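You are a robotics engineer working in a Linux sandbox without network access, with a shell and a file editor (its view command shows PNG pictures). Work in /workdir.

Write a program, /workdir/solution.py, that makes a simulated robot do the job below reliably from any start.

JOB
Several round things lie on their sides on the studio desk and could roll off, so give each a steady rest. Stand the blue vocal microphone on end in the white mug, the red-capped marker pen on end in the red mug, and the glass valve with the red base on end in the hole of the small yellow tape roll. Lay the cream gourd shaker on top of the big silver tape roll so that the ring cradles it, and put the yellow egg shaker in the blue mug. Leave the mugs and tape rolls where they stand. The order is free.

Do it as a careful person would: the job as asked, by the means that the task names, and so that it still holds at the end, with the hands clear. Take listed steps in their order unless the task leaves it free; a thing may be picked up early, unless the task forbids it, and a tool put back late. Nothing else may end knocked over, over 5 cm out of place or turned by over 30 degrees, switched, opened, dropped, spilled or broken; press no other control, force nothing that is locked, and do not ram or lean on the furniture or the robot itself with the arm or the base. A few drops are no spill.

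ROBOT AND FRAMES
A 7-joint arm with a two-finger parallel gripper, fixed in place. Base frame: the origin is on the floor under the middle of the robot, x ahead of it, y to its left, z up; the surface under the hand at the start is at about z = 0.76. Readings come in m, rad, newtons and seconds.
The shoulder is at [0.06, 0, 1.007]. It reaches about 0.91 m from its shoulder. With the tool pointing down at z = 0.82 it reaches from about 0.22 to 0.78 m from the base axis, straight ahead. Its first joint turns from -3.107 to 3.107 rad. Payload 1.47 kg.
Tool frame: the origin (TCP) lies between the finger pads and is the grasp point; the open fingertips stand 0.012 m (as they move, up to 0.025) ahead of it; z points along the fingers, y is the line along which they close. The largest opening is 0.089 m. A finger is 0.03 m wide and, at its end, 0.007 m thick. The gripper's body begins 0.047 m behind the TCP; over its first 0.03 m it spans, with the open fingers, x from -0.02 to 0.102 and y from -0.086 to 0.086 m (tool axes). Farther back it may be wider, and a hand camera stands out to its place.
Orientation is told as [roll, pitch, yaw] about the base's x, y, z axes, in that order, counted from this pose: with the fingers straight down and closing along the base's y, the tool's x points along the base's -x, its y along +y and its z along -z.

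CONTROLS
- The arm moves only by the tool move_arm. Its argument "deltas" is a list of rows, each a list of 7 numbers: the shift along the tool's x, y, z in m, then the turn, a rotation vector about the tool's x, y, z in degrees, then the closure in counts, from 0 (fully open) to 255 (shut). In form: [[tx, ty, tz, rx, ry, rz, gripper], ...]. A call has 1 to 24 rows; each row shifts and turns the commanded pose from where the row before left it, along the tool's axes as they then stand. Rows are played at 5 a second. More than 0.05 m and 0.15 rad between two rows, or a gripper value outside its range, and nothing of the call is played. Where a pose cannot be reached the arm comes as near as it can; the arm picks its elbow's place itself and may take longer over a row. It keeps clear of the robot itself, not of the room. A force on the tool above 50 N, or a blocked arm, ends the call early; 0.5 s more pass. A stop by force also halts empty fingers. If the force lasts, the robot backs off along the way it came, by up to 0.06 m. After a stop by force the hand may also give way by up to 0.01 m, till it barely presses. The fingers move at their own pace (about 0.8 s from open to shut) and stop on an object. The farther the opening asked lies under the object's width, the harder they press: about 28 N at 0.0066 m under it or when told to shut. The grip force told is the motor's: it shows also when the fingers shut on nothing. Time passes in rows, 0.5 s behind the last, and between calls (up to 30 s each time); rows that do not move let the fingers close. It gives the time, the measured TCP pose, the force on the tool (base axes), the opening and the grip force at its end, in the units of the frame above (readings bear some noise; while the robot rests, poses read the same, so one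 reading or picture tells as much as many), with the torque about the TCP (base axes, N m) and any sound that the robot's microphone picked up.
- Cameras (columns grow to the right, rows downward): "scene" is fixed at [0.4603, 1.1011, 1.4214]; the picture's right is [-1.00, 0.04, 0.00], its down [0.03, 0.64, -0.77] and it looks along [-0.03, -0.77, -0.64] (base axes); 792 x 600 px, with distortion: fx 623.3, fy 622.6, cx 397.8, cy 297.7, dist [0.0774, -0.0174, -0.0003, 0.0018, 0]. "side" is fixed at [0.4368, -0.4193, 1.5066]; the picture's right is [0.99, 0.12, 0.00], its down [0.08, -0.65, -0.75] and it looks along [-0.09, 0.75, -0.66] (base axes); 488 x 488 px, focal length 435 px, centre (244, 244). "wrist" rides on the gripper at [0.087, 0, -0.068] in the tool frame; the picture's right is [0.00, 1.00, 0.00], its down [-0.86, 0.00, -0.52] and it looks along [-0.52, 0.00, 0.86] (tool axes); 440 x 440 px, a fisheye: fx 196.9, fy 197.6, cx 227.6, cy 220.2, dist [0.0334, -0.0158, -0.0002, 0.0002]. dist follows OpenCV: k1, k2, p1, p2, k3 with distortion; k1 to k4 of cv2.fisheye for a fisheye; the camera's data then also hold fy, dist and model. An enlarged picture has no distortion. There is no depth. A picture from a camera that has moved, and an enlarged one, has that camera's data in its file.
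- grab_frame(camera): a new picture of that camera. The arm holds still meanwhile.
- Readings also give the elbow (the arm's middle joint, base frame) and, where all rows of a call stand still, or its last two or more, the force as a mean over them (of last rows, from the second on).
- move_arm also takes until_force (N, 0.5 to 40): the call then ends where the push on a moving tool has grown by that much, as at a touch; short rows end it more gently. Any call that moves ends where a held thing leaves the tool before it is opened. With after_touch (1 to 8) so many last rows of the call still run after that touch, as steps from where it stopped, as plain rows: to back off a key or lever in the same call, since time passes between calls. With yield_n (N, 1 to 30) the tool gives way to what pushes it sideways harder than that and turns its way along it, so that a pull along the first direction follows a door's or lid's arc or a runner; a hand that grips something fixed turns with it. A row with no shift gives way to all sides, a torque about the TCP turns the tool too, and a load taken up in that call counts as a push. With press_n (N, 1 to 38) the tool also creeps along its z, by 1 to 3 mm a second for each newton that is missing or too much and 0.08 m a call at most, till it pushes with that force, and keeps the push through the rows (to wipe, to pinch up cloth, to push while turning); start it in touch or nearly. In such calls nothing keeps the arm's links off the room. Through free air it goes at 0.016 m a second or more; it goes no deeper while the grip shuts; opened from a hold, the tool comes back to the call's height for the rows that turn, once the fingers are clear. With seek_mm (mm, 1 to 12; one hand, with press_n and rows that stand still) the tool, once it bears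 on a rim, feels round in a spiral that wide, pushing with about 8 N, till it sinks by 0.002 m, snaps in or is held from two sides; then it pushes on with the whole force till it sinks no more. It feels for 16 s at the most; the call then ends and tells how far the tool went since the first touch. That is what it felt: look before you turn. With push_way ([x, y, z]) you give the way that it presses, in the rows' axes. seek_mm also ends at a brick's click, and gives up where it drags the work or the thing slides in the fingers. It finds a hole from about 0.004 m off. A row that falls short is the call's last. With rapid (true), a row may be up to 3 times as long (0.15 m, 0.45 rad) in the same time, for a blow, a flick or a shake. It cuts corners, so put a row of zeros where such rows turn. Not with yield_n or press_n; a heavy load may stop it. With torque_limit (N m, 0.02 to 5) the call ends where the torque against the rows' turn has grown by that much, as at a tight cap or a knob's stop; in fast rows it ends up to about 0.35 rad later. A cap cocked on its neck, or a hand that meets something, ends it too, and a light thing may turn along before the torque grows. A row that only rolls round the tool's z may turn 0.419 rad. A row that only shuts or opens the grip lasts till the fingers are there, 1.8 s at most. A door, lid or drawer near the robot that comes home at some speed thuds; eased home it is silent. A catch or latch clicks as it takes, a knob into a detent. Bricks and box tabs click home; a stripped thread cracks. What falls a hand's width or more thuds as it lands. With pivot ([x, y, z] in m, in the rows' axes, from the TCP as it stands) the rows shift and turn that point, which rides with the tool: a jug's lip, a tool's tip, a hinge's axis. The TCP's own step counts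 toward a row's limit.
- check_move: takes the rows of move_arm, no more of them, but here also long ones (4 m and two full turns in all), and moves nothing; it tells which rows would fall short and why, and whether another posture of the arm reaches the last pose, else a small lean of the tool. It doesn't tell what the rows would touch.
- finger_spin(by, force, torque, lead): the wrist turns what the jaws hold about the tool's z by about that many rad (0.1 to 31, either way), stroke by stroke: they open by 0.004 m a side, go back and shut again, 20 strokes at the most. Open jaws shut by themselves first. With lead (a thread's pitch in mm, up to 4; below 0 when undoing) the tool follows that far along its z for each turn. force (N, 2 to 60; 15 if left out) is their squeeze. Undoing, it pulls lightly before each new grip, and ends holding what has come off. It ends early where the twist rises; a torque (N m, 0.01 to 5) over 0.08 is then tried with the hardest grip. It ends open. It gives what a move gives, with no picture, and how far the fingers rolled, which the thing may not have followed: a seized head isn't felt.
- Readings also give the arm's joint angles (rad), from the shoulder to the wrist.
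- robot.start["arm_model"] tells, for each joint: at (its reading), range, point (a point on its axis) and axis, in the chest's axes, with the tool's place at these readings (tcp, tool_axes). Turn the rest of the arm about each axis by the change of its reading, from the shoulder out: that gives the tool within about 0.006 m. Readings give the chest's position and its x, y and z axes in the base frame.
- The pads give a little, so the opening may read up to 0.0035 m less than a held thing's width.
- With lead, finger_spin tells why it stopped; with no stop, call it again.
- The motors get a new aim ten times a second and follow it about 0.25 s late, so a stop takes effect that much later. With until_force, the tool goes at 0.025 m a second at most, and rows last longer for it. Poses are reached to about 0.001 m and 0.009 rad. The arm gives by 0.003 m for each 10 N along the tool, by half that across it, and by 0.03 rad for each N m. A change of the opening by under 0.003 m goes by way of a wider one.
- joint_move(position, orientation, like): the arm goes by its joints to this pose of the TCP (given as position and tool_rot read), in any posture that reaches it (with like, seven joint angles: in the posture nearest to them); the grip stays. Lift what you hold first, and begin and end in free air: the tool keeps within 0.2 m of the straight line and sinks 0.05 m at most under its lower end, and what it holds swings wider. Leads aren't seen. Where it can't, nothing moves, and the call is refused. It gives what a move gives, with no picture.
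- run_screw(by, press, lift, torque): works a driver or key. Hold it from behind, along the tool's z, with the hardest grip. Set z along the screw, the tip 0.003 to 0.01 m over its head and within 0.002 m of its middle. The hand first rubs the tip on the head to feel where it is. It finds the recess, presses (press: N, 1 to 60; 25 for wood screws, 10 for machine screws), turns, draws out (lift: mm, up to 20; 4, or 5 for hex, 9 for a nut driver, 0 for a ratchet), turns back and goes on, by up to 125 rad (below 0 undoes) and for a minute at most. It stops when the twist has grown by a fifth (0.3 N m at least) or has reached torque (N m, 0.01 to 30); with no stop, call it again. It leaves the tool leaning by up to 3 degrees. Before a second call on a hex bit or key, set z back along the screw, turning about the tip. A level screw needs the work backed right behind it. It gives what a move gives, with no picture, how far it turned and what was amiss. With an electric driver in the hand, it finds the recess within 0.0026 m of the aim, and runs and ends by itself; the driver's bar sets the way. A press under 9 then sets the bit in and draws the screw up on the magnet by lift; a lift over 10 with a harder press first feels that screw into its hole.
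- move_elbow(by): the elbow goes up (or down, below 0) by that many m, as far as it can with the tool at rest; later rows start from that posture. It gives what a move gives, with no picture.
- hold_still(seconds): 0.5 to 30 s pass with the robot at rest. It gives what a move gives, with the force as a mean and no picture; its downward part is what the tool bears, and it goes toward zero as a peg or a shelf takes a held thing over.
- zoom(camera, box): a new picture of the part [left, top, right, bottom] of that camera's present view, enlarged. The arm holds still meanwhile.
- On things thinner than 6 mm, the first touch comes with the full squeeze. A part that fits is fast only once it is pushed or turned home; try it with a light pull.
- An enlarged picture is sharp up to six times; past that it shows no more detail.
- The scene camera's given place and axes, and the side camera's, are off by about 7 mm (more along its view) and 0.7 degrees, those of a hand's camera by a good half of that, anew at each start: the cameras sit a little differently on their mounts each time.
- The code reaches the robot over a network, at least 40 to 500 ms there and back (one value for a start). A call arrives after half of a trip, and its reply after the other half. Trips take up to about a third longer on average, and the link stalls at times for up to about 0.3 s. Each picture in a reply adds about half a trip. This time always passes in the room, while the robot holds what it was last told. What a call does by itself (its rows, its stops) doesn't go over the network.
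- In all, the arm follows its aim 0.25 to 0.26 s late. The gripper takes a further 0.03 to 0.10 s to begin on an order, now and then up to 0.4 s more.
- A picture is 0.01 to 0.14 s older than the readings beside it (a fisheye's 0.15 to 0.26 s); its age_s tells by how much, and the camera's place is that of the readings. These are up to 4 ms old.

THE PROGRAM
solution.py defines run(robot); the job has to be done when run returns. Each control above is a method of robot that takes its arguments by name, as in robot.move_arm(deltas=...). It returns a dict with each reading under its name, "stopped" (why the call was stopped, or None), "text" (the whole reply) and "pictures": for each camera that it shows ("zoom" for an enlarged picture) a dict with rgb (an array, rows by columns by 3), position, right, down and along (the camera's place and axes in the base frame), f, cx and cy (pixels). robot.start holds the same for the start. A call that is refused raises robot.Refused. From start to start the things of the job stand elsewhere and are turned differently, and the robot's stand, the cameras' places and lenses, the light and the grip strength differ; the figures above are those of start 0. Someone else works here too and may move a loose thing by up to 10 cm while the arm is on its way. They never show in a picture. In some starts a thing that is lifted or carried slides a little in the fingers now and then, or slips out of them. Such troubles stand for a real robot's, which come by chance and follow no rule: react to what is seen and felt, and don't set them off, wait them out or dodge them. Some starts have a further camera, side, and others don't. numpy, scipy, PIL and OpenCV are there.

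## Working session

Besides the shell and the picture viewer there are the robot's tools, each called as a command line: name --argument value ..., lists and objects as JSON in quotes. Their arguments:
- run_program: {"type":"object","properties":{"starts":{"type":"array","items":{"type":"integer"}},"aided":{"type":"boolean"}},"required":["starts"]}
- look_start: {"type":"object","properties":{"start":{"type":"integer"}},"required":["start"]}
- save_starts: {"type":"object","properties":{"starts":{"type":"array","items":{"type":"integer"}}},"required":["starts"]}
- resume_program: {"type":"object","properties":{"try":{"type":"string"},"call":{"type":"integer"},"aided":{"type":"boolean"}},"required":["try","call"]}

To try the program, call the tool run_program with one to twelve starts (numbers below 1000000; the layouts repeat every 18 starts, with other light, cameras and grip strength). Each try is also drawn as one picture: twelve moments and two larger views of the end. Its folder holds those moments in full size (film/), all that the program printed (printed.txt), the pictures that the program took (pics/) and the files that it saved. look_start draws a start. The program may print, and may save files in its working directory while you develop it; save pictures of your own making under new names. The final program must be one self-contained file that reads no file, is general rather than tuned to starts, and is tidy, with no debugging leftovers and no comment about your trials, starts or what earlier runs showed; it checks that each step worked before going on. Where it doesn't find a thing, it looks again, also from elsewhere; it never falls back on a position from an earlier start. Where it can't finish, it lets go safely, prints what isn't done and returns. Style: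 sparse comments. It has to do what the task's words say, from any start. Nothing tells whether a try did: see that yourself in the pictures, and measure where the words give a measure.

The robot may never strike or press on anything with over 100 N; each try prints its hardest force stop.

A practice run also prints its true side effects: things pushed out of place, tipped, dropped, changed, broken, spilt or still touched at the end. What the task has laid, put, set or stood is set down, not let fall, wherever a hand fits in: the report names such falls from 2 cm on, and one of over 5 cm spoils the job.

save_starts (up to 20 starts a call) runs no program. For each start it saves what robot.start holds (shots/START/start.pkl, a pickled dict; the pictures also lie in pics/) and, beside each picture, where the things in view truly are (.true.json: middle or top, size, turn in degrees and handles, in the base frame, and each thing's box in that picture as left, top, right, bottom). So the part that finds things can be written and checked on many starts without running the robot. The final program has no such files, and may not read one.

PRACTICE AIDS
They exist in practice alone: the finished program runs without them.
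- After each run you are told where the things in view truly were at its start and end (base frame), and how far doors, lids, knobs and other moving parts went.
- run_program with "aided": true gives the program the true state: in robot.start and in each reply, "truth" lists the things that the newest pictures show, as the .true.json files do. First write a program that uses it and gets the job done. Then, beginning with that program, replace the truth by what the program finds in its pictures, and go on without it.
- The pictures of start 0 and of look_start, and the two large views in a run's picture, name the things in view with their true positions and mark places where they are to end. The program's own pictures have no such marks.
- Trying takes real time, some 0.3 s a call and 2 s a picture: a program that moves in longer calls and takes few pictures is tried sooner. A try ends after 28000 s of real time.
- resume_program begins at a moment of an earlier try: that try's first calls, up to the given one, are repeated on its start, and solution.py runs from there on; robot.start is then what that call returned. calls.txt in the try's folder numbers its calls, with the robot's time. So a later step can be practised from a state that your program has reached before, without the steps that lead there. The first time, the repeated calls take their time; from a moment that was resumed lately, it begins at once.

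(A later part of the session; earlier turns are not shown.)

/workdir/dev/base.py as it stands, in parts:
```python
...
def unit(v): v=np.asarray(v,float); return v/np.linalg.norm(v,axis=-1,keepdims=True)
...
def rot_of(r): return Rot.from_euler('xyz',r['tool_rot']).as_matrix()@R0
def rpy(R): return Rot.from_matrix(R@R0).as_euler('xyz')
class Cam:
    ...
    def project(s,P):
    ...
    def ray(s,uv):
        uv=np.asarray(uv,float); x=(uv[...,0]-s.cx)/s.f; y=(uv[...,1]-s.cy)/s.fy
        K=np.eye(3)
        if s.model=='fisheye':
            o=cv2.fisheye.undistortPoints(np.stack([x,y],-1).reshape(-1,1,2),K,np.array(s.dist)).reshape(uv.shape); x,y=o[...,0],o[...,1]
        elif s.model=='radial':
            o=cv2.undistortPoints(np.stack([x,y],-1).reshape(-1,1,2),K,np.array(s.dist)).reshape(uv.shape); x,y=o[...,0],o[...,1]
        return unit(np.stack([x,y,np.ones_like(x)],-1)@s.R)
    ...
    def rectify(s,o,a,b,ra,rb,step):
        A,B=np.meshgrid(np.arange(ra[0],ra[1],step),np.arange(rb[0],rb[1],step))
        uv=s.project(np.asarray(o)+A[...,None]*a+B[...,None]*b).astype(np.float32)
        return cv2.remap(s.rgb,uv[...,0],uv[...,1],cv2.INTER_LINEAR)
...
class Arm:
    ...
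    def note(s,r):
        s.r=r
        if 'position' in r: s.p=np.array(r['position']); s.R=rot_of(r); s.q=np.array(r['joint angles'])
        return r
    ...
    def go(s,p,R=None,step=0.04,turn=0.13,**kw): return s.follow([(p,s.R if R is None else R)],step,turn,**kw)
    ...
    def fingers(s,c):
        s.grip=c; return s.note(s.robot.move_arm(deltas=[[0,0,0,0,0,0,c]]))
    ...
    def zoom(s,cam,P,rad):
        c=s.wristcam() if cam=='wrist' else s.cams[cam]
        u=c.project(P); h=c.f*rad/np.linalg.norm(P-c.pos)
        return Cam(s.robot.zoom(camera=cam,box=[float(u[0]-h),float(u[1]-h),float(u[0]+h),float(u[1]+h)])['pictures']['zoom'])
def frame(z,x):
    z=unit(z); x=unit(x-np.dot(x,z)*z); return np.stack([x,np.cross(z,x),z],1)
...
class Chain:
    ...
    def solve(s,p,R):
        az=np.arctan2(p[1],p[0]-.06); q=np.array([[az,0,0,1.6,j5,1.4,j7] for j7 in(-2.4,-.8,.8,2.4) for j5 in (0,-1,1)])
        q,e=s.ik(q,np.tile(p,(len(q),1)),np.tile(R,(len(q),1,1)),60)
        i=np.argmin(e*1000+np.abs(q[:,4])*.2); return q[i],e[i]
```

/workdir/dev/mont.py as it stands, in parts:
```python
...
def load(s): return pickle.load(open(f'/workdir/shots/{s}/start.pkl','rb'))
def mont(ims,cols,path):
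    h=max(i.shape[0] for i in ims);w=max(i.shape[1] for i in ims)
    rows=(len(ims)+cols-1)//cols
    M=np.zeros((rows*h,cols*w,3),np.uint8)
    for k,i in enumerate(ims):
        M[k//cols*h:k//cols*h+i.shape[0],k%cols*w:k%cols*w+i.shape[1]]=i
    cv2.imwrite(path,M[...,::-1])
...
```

View /workdir/v/a.png

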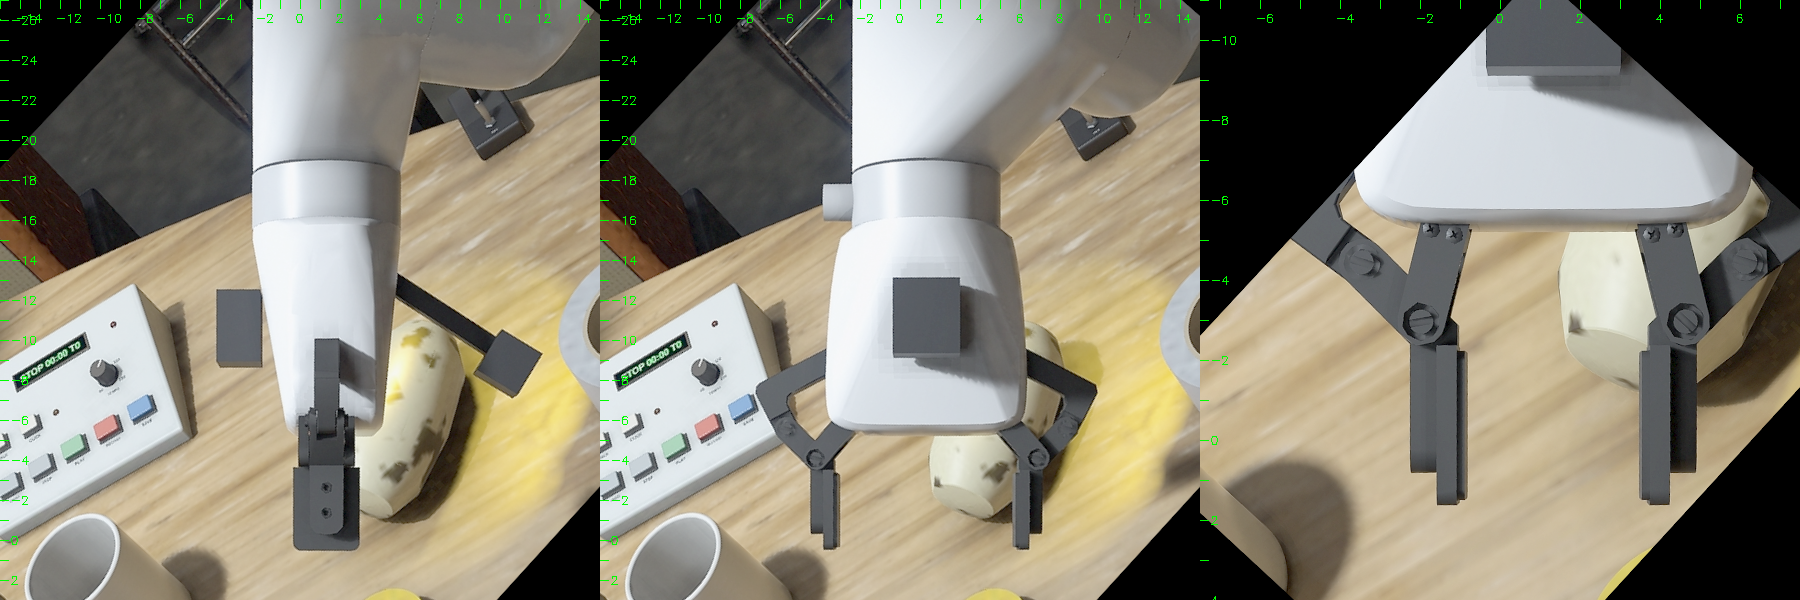

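View /workdir/v/b.png

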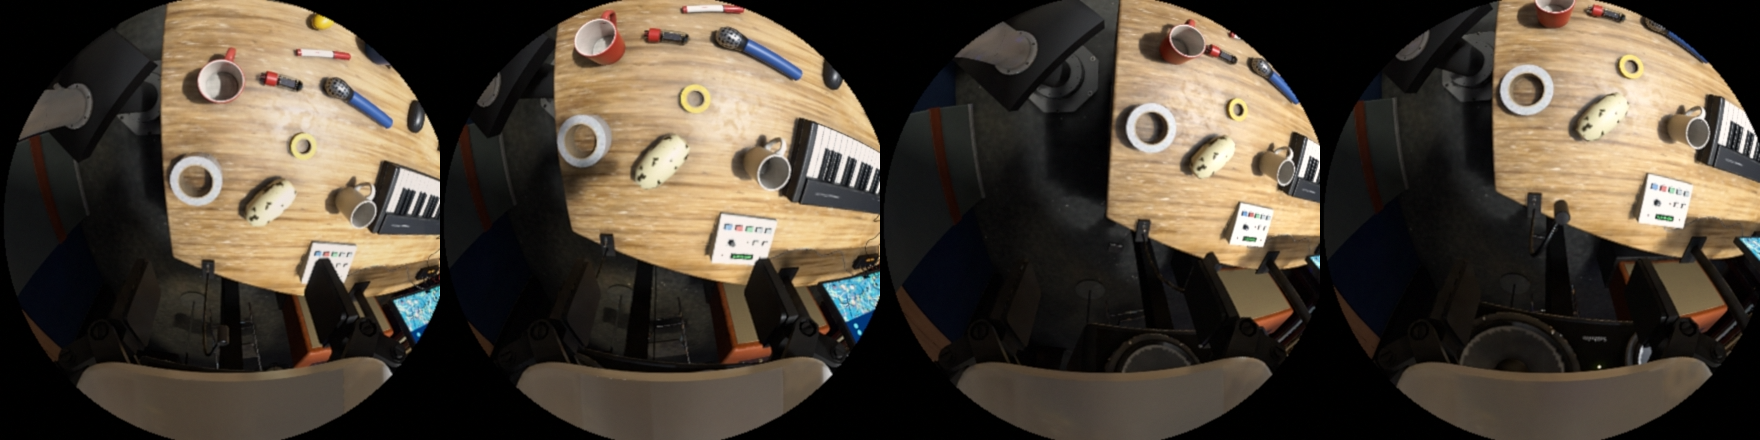

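```bash
cd /workdir; cat > solution.py <<'E'
import sys; sys.path.insert(0,'/workdir/dev')
from base import *
def run(robot):
    a=Arm(robot); ch=Chain(robot.start); T=robot.start['truth']
    def jm(p,R):
        q,e=ch.solve(np.array(p),R); print('ik',np.round(q,2),e)
        a.note(robot.joint_move(position=[float(x) for x in p],orientation=rpy(R).tolist(),like=q.tolist()))
    def fine(p,R):
        a.go(p,R); a.go(p,R)
    egg=[t for t in T if t['name']=='egg shaker'][0]
    mug=max([t for t in T if t['name']=='mug'],key=lambda t:t['centre'][1])
    c=np.array(egg['centre']); y=np.radians(egg['yaw']+90); u=np.array([np.cos(y),np.sin(y),0])
    R=frame(-UP,u); p=c+u*0.004+UP*(0.021-0.007)
    jm(p+UP*0.15,R); a.fingers(60); fine(p,R); print(a.fingers(255)['grip_width'])
    a.go(p+UP*0.12); r=a.note(robot.hold_still(seconds=1)); print(r['grip_width'],r['mean force'],[t for t in r['truth'] if t['name']=='egg shaker'])
    y=np.radians(mug['yaw']); m=np.array(mug['centre'])-0.019*np.array([np.cos(y),np.sin(y),0]); m[2]=0.855
    rad=unit([m[0]-.06,m[1],0]); t=np.radians(17); R=frame(-UP*np.cos(t)+rad*np.sin(t),rad)
    p=m-0.016*R[:,2]
    fine(p+UP*0.05,R); print(a.p-p,a.q)
    r=a.go(p-UP*0.04,R,step=0.004,until_force=2.0); print(r['stopped'],a.p-p,r['force'])
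    a.zoom('scene',m,0.1)
    w=r['grip_width']; r=a.fingers(int((0.0887-w-0.004)/0.00035)); print(r['grip_width'],r['text'])
    a.zoom('scene',m,0.1)
    a.go(a.p+UP*0.1); robot.hold_still(seconds=2)
E
```

```text
(no output)
```

run_program --starts '[14]' --aided true

```text
start 14: the program ran to its end; ended at 28 s after 15 calls; force stops 0; side effects: none; picture: runs/006_start14/film.png
truly, at the start (base frame, m): gourd shaker middle [0.607, 0.192, 0.795], turned 94.0 degrees; duct tape middle [0.45, 0.103, 0.784], turned -160.0 degrees; egg shaker middle [0.344, 0.568, 0.781], turned 5.0 degrees; mug middle [0.489, 0.682, 0.807], turned 20.0 degrees; marker pen middle [0.412, 0.52, 0.769], turned 58.0 degrees; mug middle [0.328, 0.298, 0.807], turned 122.0 degrees; vocal microphone middle [0.557, 0.529, 0.784], turned -58.0 degrees; mug middle [0.753, 0.383, 0.807], turned 118.0 degrees; amplifier valve middle [0.409, 0.388, 0.775], turned 130.0 degrees; insulating tape middle [0.554, 0.337, 0.769], turned 26.0 degrees
truly, at the end (base frame, m): gourd shaker middle [0.607, 0.192, 0.795], turned 94.0 degrees; duct tape middle [0.45, 0.103, 0.784], turned -160.0 degrees; egg shaker middle [0.471, 0.681, 0.789], turned -28.0 degrees; mug middle [0.488, 0.682, 0.807], turned 20.0 degrees; marker pen middle [0.412, 0.52, 0.769], turned 58.0 degrees; mug middle [0.328, 0.298, 0.807], turned 122.0 degrees; vocal microphone middle [0.557, 0.529, 0.784], turned -58.0 degrees; mug middle [0.753, 0.383, 0.807], turned 118.0 degrees; amplifier valve middle [0.409, 0.388, 0.775], turned 130.0 degrees; insulating tape middle [0.554, 0.337, 0.769], turned 26.0 degrees; computer mouse middle [0.691, 0.713, 0.777], turned -140.0 degrees;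 desk writing board middle [0.463, 0.381, 0.679], slid to 0.0 (shut 0.0, open 0.32); keyboard c six key middle [0.817, 0.509, 0.8], turned to -0.0 degrees (shut 0.0, open 2.0); keyboard b five key middle [0.829, 0.529, 0.8], turned to -0.0 degrees (shut 0.0, open 2.0); keyboard a five key middle [0.842, 0.554, 0.8], turned to -0.0 degrees (shut 0.0, open 2.0); keyboard g five key middle [0.86, 0.571, 0.8], turned to -0.0 degrees (shut 0.0, open 2.0)
truly, parts that move: desk writing board slides from 0 (shut) to 320 (open) mm: 0 at the start, 0 to 0 on the way, 0 at the end; keyboard c six key turns from 0 (shut) to 2 (open) degrees: -0 at the start, -0 to -0 on the way, -0 at the end; keyboard b five key turns from 0 (shut) to 2 (open) degrees: -0 at the start, -0 to -0 on the way, -0 at the end; keyboard a five key turns from 0 (shut) to 2 (open) degrees: -0 at the start, -0 to -0 on the way, -0 at the end; keyboard g five key turns from 0 (shut) to 2 (open) degrees: -0 at the start, -0 to -0 on the way, -0 at the end
ik [ 1.11  0.62 -0.    1.25 -0.    1.28 -0.55] 1.5540519130477574e-10
0.0448
0.0448 [0.16, -0.1, -0.29] [{'name': 'egg shaker', 'centre': [0.344, 0.568, 0.901], 'size': [0.045, 0.055, 0.043], 'yaw': 5.0, 'tilt': 1, 'foot_top_z': [0.879, 0.922]}]
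[-0.00711368 -0.00570565  0.04859912] [ 1.033  1.189 -0.031  0.41   0.035  1.262 -0.03 ]
STOP stopped in row 12: the force on the tool changed by as much as was asked; the commanded pose now lies on the row's line, as far along as the tool got
stopped in row 12: the force on the tool changed by as much as was asked; the commanded pose now lies on the row's line, as far along as the tool got [-0.00401368 -0.00220565  0.01079912] [-0.2, 0.3, 0.3]
0.0492 clock: 22.7
position: [0.4646, 0.6684, 0.8813]
tool_rot: [0.002, 0.288, -2.1]
force: [0.3, -0.5, -0.7]
mean force: [-0.03, -0.35, -0.15]
torque: [-0.03, 0.0, 0.0]
grip_width: 0.0492
gripper_force: 0.1
joint angles: [1.023, 1.131, 0.009, 0.63, -0.005, 1.094, -0.016]
elbow: [0.2073, 0.2458, 1.083]
joints allow a turn about the tool's z of: [3.142, -3.142]
chest position: [-0.0, 0.0, 1.0071]
chest axes: [[1.0, 0.0, 0.0], [0.0, 1.0, 0.0], [0.0, 0.0, 1.0]]
```

```bash
cd /workdir; cat > dev/lamp.py <<'E'
import sys; sys.path.insert(0,'/workdir/dev')
from base import *; from mont import *
def tri(obs):
    A=np.zeros((3,3));b=np.zeros(3)
    for s,uv in obs:
        c=Cam(load(s)['pictures']['scene']); d=c.ray(np.array(uv,float)); M=np.eye(3)-np.outer(d,d); A+=M; b+=M@c.pos
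    return np.linalg.solve(A,b)
print('head',tri([(3,(1065-792,747-600)),(16,(261,134)),(17,(1091-792,70)),(14,(621,67))]))
print('top',tri([(3,(1050-792,725-600)),(16,(241,113)),(17,(1095-792,38)),(14,(648,44))]))
print('foot',tri([(3,(1025-792,875-600)),(16,(232,222)),(17,(1109-792,146)),(14,(625,181))]))
for s in range(18):
    st=load(s); c=Cam(st['pictures']['wrist']); R=rot_of(st); print(s,np.round(R.T@(c.pos-st['position']),4),np.round((c.R@R)[2],4),np.round((c.R@R)[0],4),c.f,c.cx,c.cy,c.dist)
ims=[]
for s in (3,14,16,17):
  for cam in ('scene','side'):
    c=Cam(load(s)['pictures'][cam]); a=np.array([1,0,0.]);b=np.array([0,-1,0.])
    im=c.rectify([0.67,-0.08,0.77],a,b,(-.2,.2),(-.3,.1),.001)[:400,:400]; ims.append((255*(im/255.)**.6).astype(np.uint8))
mont(ims,4,'v/a.png')
E
python3 dev/lamp.py
```

```text
head [0.60438152 0.02688506 1.05295501]
top [ 0.61740581 -0.01861827  1.07243541]
foot [ 0.68190461 -0.11797534  0.75694025]
0 [ 0.0871 -0.0004 -0.0668] [-0.5181  0.0012  0.8553] [ 4.0e-04  1.0e+00 -1.1e-03] 196.9 227.6 220.2 [ 0.0334 -0.0158 -0.0002  0.0002]
1 [ 0.0872  0.     -0.0673] [-0.517   0.0011  0.856 ] [ 1.7e-03  1.0e+00 -3.0e-04] 196.9 227.6 220.2 [ 0.0334 -0.0158 -0.0002  0.0002]
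2 [ 0.0869  0.0008 -0.0668] [-5.158e-01 -2.000e-04  8.567e-01] [-9.e-04  1.e+00 -3.e-04] 196.9 227.6 220.2 [ 0.0334 -0.0158 -0.0002  0.0002]
3 [ 0.0856  0.0003 -0.0673] [-5.169e-01  3.000e-04  8.561e-01] [2.1e-03 1.0e+00 9.0e-04] 196.9 227.6 220.2 [ 0.0334 -0.0158 -0.0002  0.0002]
4 [ 0.0871 -0.0004 -0.0671] [-5.169e-01  6.000e-04  8.561e-01] [ 5.e-04  1.e+00 -4.e-04] 196.9 227.6 220.2 [ 0.0334 -0.0158 -0.0002  0.0002]
5 [ 0.087  -0.0004 -0.0672] [-5.164e-01  6.000e-04  8.564e-01] [-4.e-04  1.e+00 -9.e-04] 196.9 227.6 220.2 [ 0.0334 -0.0158 -0.0002  0.0002]
6 [ 0.0861  0.0003 -0.0672] [-0.5165  0.0017  0.8563] [ 0.001   1.     -0.0014] 196.9 227.6 220.2 [ 0.0334 -0.0158 -0.0002  0.0002]
7 [ 0.0862 -0.0008 -0.0671] [-5.169e-01  1.000e-04  8.560e-01] [-4.e-04  1.e+00 -4.e-04] 196.9 227.6 220.2 [ 0.0334 -0.0158 -0.0002  0.0002]
8 [ 0.0874  0.0001 -0.0672] [-5.178e-01  5.000e-04  8.555e-01] [1.2e-03 1.0e+00 1.0e-04] 196.9 227.6 220.2 [ 0.0334 -0.0158 -0.0002  0.0002]
9 [ 0.0866  0.0004 -0.0673] [-0.517   0.0012  0.856 ] [ 1.1e-03  1.0e+00 -8.0e-04] 196.9 227.6 220.2 [ 0.0334 -0.0158 -0.0002  0.0002]
10 [ 0.0861 -0.0001 -0.067 ] [-5.178e-01 -3.000e-04  8.555e-01] [-6.e-04  1.e+00 -0.e+00] 196.9 227.6 220.2 [ 0.0334 -0.0158 -0.0002  0.0002]
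11 [ 0.0866  0.0004 -0.0673] [-5.177e-01  5.000e-04  8.555e-01] [ 6.e-04  1.e+00 -3.e-04] 196.9 227.6 220.2 [ 0.0334 -0.0158 -0.0002  0.0002]
12 [ 0.0868 -0.0002 -0.067 ] [-5.177e-01  5.000e-04  8.556e-01] [ 4.e-04  1.e+00 -3.e-04] 196.9 227.6 220.2 [ 0.0334 -0.0158 -0.0002  0.0002]
13 [ 0.0864 -0.0005 -0.067 ] [-5.181e-01  1.000e-04  8.553e-01] [2.e-04 1.e+00 1.e-04] 196.9 227.6 220.2 [ 0.0334 -0.0158 -0.0002  0.0002]
14 [ 0.0866  0.0005 -0.0671] [-5.174e-01  1.000e-04  8.557e-01] [-4.e-04  1.e+00 -3.e-04] 196.9 227.6 220.2 [ 0.0334 -0.0158 -0.0002  0.0002]
15 [ 0.0873 -0.0007 -0.0672] [-0.5171 -0.      0.8559] [4.e-04 1.e+00 3.e-04] 196.9 227.6 220.2 [ 0.0334 -0.0158 -0.0002  0.0002]
16 [ 0.087  -0.0002 -0.0672] [-5.192e-01  1.000e-04  8.547e-01] [-4.e-04  1.e+00 -4.e-04] 196.9 227.6 220.2 [ 0.0334 -0.0158 -0.0002  0.0002]
17 [ 0.0868 -0.0007 -0.0669] [-0.5183 -0.001   0.8552] [-1.e-04  1.e+00  1.e-03] 196.9 227.6 220.2 [ 0.0334 -0.0158 -0.0002  0.0002]
```

View /workdir/v/a.png

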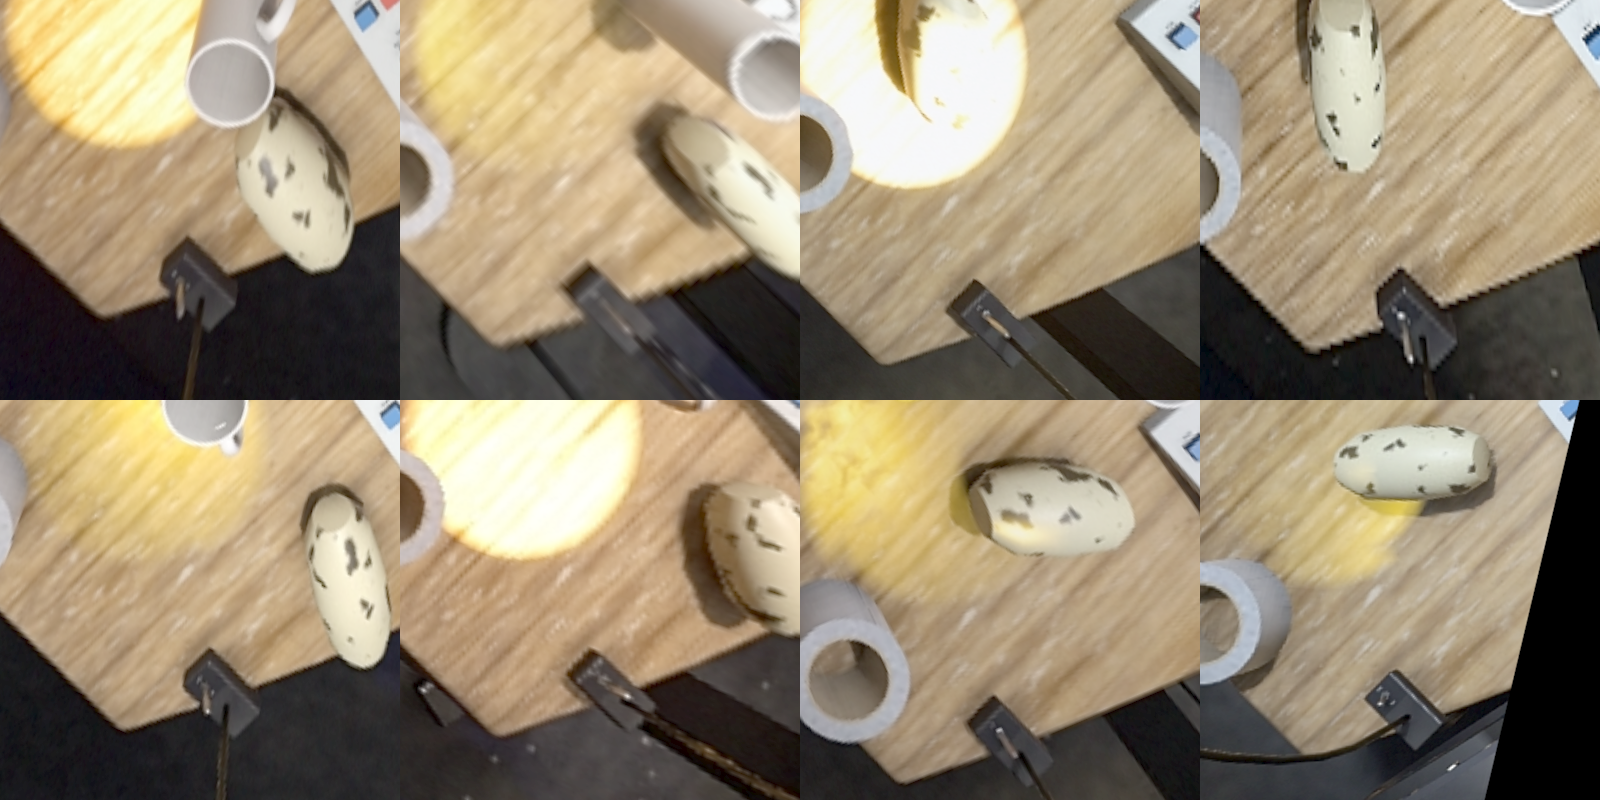

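save_starts --starts '[18,19,20,21,22,23,24,25,26,27,28,29,30,31,32,33,34,35]'

```text
shots/18: start.pkl, pics/000_scene.true.json, pics/000_wrist.true.json, pics/000_side.true.json
shots/19: start.pkl, pics/000_scene.true.json, pics/000_wrist.true.json, pics/000_side.true.json
shots/20: start.pkl, pics/000_scene.true.json, pics/000_wrist.true.json, pics/000_side.true.json
shots/21: start.pkl, pics/000_scene.true.json, pics/000_wrist.true.json, pics/000_side.true.json
shots/22: start.pkl, pics/000_scene.true.json, pics/000_wrist.true.json, pics/000_side.true.json
shots/23: start.pkl, pics/000_scene.true.json, pics/000_wrist.true.json, pics/000_side.true.json
shots/24: start.pkl, pics/000_scene.true.json, pics/000_wrist.true.json, pics/000_side.true.json
shots/25: start.pkl, pics/000_scene.true.json, pics/000_wrist.true.json, pics/000_side.true.json
shots/26: start.pkl, pics/000_scene.true.json, pics/000_wrist.true.json, pics/000_side.true.json
shots/27: start.pkl, pics/000_scene.true.json, pics/000_wrist.true.json, pics/000_side.true.json
shots/28: start.pkl, pics/000_scene.true.json, pics/000_wrist.true.json, pics/000_side.true.json
shots/29: start.pkl, pics/000_scene.true.json, pics/000_wrist.true.json, pics/000_side.true.json
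shots/30: start.pkl, pics/000_scene.true.json, pics/000_wrist.true.json, pics/000_side.true.json
shots/31: start.pkl, pics/000_scene.true.json, pics/000_wrist.true.json, pics/000_side.true.json
shots/32: start.pkl, pics/000_scene.true.json, pics/000_wrist.true.json, pics/000_side.true.json
shots/33: start.pkl, pics/000_scene.true.json, pics/000_wrist.true.json, pics/000_side.true.json
shots/34: start.pkl, pics/000_scene.true.json, pics/000_wrist.true.json, pics/000_side.true.json
shots/35: start.pkl, pics/000_scene.true.json, pics/000_wrist.true.json, pics/000_side.true.json
```

```bash
cd /workdir; cat > dev/truth.py <<'E'
import json,pickle,numpy as np
def load(s): return pickle.load(open(f'/workdir/shots/{s}/start.pkl','rb'))
def dirv(deg): return np.array([np.cos(np.radians(deg)),np.sin(np.radians(deg)),0])
def convert(things,mugs=None):
    """name -> (centre, axis, handle yaw)"""
    out={}; M=[]
    for t in things:
        n=t['name']
        if 'yaw' not in t: continue
        c=np.array(t['centre'],float); y=t['yaw']
        if n=='mug': M.append((np.r_[(c-0.019*dirv(y))[:2],0.76],np.array([0,0,1.]),y))
        elif n=='duct tape': out['silver roll']=(np.r_[c[:2],.76],np.array([0,0,1.]),y)
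        elif n=='insulating tape': out['yellow roll']=(np.r_[c[:2],.76],np.array([0,0,1.]),y)
        elif n=='gourd shaker': out['gourd']=(c,dirv(y),y)
        elif n=='egg shaker': out['egg']=(c,dirv(y-90),y)
        elif n=='marker pen': out['pen']=(c,dirv(y),y)
        elif n=='vocal microphone': out['microphone']=(c,dirv(y-90),y)
        elif n=='amplifier valve': out['valve']=(c,dirv(y-90),y)
    if len(M)==3:
        d=lambda m,o: np.linalg.norm(m[0]-o[0])
        if 'silver roll' in out:
            blue=max(M,key=lambda m:d(m,out['silver roll'])); rest=[m for m in M if m is not blue]
            red=min(rest,key=lambda m:np.hypot(m[0][0]-.06,m[0][1])); white=[m for m in rest if m is not red][0]
            out['blue mug'],out['red mug'],out['white mug']=blue,red,white
    return out
def truth(s):
    T={}
    import os
    for c in ('scene','side','wrist'):
        f=f'/workdir/shots/{s}/pics/000_{c}.true.json'
        if os.path.exists(f):
            for t in json.load(open(f))['things']: T[(t['name'],tuple(t['centre']))]=t
    return convert(T.values())
E
cat > dev/stats.py <<'E'
import sys; sys.path.insert(0,'/workdir/dev')
from base import *; from truth import *; from mont import mont
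S={}
for s in range(36):
    st=load(s); T=truth(s)
    if s>=18: print(s,list(st['pictures']),end='; ')
    for cn,p in st['pictures'].items():
        c=Cam(p)
        def add(k,P,r=0):
            uv=np.round(c.project(P)).astype(int)
            if 3<uv[0]<c.rgb.shape[1]-3 and 3<uv[1]<c.rgb.shape[0]-3: S.setdefault((k,cn=='wrist'),[]).append(np.median(c.rgb[uv[1]-1:uv[1]+2,uv[0]-1:uv[0]+2].reshape(-1,3),0))
        add('mic',T['microphone'][0]-0.03*T['microphone'][1]); add('egg',T['egg'][0]); add('gourd',T['gourd'][0])
        add('valvebase',T['valve'][0]-0.023*T['valve'][1]); add('valvemid',T['valve'][0]+0.015*T['valve'][1])
        for m in ('red mug','blue mug','white mug','silver roll','yellow roll'):
            w=c.pos-T[m][0]; w[2]=0; w=unit(w); h,r={'s':(.024,.057),'y':(.01,.031)}.get(m[0],(.05,.039)); add(m,T[m][0]+w*r+UP*h)
            if 'mug' in m: add('inside',T[m][0]+UP*.095)
        w=np.cross(UP,w); add('silvertop',T['silver roll'][0]+w*.05+UP*.048)
        for k in range(5): add('wood',T['valve'][0]*[1,1,0]+[0,0,.76]+0.07*dirv(k*72))
print()
for k in sorted(S):
    a=np.array(S[k],np.float32); h=cv2.cvtColor(a[None]/255,cv2.COLOR_RGB2HSV)[0]; h[:,0]=(h[:,0]+60)%360-60
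    print(k,len(a),*[np.round(np.percentile(h[:,i],[10,25,50,75,90]),0 if i==0 else 2).tolist() for i in range(3)])
E
python3 dev/stats.py | sed 's/0000000*[0-9]*//g; s/\(\.[0-9][0-9]\)[0-9]*/\1/g'
```

```text
18 ['scene', 'wrist', 'side']; 19 ['scene', 'wrist', 'side']; 20 ['scene', 'wrist', 'side']; 21 ['scene', 'wrist', 'side']; 22 ['scene', 'wrist', 'side']; 23 ['scene', 'wrist', 'side']; 24 ['scene', 'wrist', 'side']; 25 ['scene', 'wrist', 'side']; 26 ['scene', 'wrist', 'side']; 27 ['scene', 'wrist', 'side']; 28 ['scene', 'wrist', 'side']; 29 ['scene', 'wrist', 'side']; 30 ['scene', 'wrist', 'side']; 31 ['scene', 'wrist', 'side']; 32 ['scene', 'wrist', 'side']; 33 ['scene', 'wrist', 'side']; 34 ['scene', 'wrist', 'side']; 35 ['scene', 'wrist', 'side']; 
('blue mug', False) 72 [57.0, 222.0, 225.0, 229.0, 235.0] [0.15, 0.27, 0.41, 0.59, 0.65] [0.11, 0.15, 0.2, 0.3, 0.35]
('blue mug', True) 34 [23.0, 224.0, 234.0, 248.0, 268.0] [0.13, 0.18, 0.23, 0.34, 0.38] [0.14, 0.17, 0.19, 0.22, 0.25]
('egg', False) 72 [44.0, 45.0, 46.0, 47.0, 49.0] [0.61, 0.78, 0.83, 0.87, 0.88] [0.49, 0.62, 0.71, 0.78, 0.86]
('egg', True) 36 [46.0, 49.0, 50.0, 53.0, 58.0] [0.28, 0.55, 0.61, 0.71, 0.76] [0.85, 0.9, 0.96, 1.0, 1.0]
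('gourd', False) 72 [44.0, 46.0, 51.0, 55.0, 60.0] [0.12, 0.16, 0.21, 0.24, 0.28] [0.64, 0.72, 0.8, 0.89, 0.95]
('gourd', True) 36 [26.0, 38.0, 49.0, 57.0, 61.0] [0.05, 0.09, 0.15, 0.23, 0.33] [0.18, 0.83, 0.9, 0.98, 1.0]
('inside', False) 216 [9.0, 22.0, 30.0, 42.0, 216.0] [0.03, 0.05, 0.09, 0.16, 0.21] [0.21, 0.27, 0.41, 0.52, 0.58]
('inside', True) 105 [0.0, 18.0, 27.0, 33.0, 243.0] [0.06, 0.11, 0.18, 0.26, 0.33] [0.15, 0.29, 0.36, 0.44, 0.52]
('mic', False) 72 [219.0, 220.0, 221.0, 222.0, 223.0] [0.4, 0.53, 0.62, 0.66, 0.69] [0.37, 0.47, 0.54, 0.58, 0.63]
('mic', True) 36 [219.0, 220.0, 221.0, 222.0, 223.0] [0.35, 0.42, 0.51, 0.56, 0.58] [0.61, 0.71, 0.81, 0.87, 0.95]
('red mug', False) 72 [3.0, 4.0, 5.0, 6.0, 9.0] [0.84, 0.87, 0.89, 0.92, 0.94] [0.2, 0.24, 0.37, 0.43, 0.5]
('red mug', True) 36 [5.0, 8.0, 11.0, 14.0, 20.0] [0.54, 0.7, 0.77, 0.83, 0.89] [0.2, 0.3, 0.37, 0.52, 0.59]
('silver roll', False) 72 [6.0, 21.0, 27.0, 30.0, 58.0] [0.04, 0.09, 0.17, 0.29, 0.45] [0.24, 0.33, 0.43, 0.51, 0.62]
('silver roll', True) 36 [9.0, 22.0, 25.0, 28.0, 29.0] [0.15, 0.19, 0.26, 0.36, 0.41] [0.17, 0.31, 0.4, 0.47, 0.59]
('silvertop', False) 72 [16.0, 29.0, 52.0, 224.0, 240.0] [0.02, 0.04, 0.09, 0.24, 0.47] [0.32, 0.5, 0.62, 0.7, 0.75]
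('silvertop', True) 36 [12.0, 25.0, 52.0, 185.0, 234.0] [0.01, 0.02, 0.04, 0.08, 0.15] [0.74, 0.83, 0.9, 0.98, 1.0]
('valvebase', False) 72 [0.0, 3.0, 4.0, 7.0, 20.0] [0.33, 0.59, 0.71, 0.76, 0.8] [0.18, 0.27, 0.45, 0.58, 0.67]
('valvebase', True) 36 [-0.0, 2.0, 4.0, 5.0, 7.0] [0.34, 0.46, 0.56, 0.68, 0.7] [0.35, 0.64, 0.84, 0.97, 1.0]
('valvemid', False) 72 [-11.0, 19.0, 31.0, 234.0, 248.0] [0.06, 0.09, 0.17, 0.31, 0.46] [0.13, 0.15, 0.22, 0.29, 0.33]
('valvemid', True) 36 [-49.0, -13.0, 31.0, 243.0, 268.0] [0.04, 0.06, 0.08, 0.14, 0.18] [0.37, 0.4, 0.47, 0.52, 0.64]
('white mug', False) 72 [22.0, 28.0, 31.0, 34.0, 39.0] [0.06, 0.13, 0.2, 0.34, 0.41] [0.33, 0.37, 0.47, 0.54, 0.6]
('white mug', True) 36 [17.0, 28.0, 31.0, 32.0, 33.0] [0.31, 0.34, 0.42, 0.48, 0.62] [0.1, 0.43, 0.52, 0.58, 0.65]
('wood', False) 360 [29.0, 31.0, 33.0, 34.0, 36.0] [0.31, 0.37, 0.43, 0.47, 0.52] [0.47, 0.53, 0.6, 0.66, 0.73]
('wood', True) 180 [28.0, 31.0, 35.0, 40.0, 45.0] [0.12, 0.19, 0.27, 0.33, 0.4] [0.76, 0.85, 0.92, 0.99, 1.0]
('yellow roll', False) 72 [32.0, 36.0, 41.0, 45.0, 47.0] [0.39, 0.51, 0.85, 0.9, 0.94] [0.25, 0.33, 0.46, 0.59, 0.7]
('yellow roll', True) 36 [34.0, 35.0, 37.0, 42.0, 46.0] [0.39, 0.61, 0.72, 0.81, 0.85] [0.36, 0.41, 0.5, 0.65, 0.81]
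```

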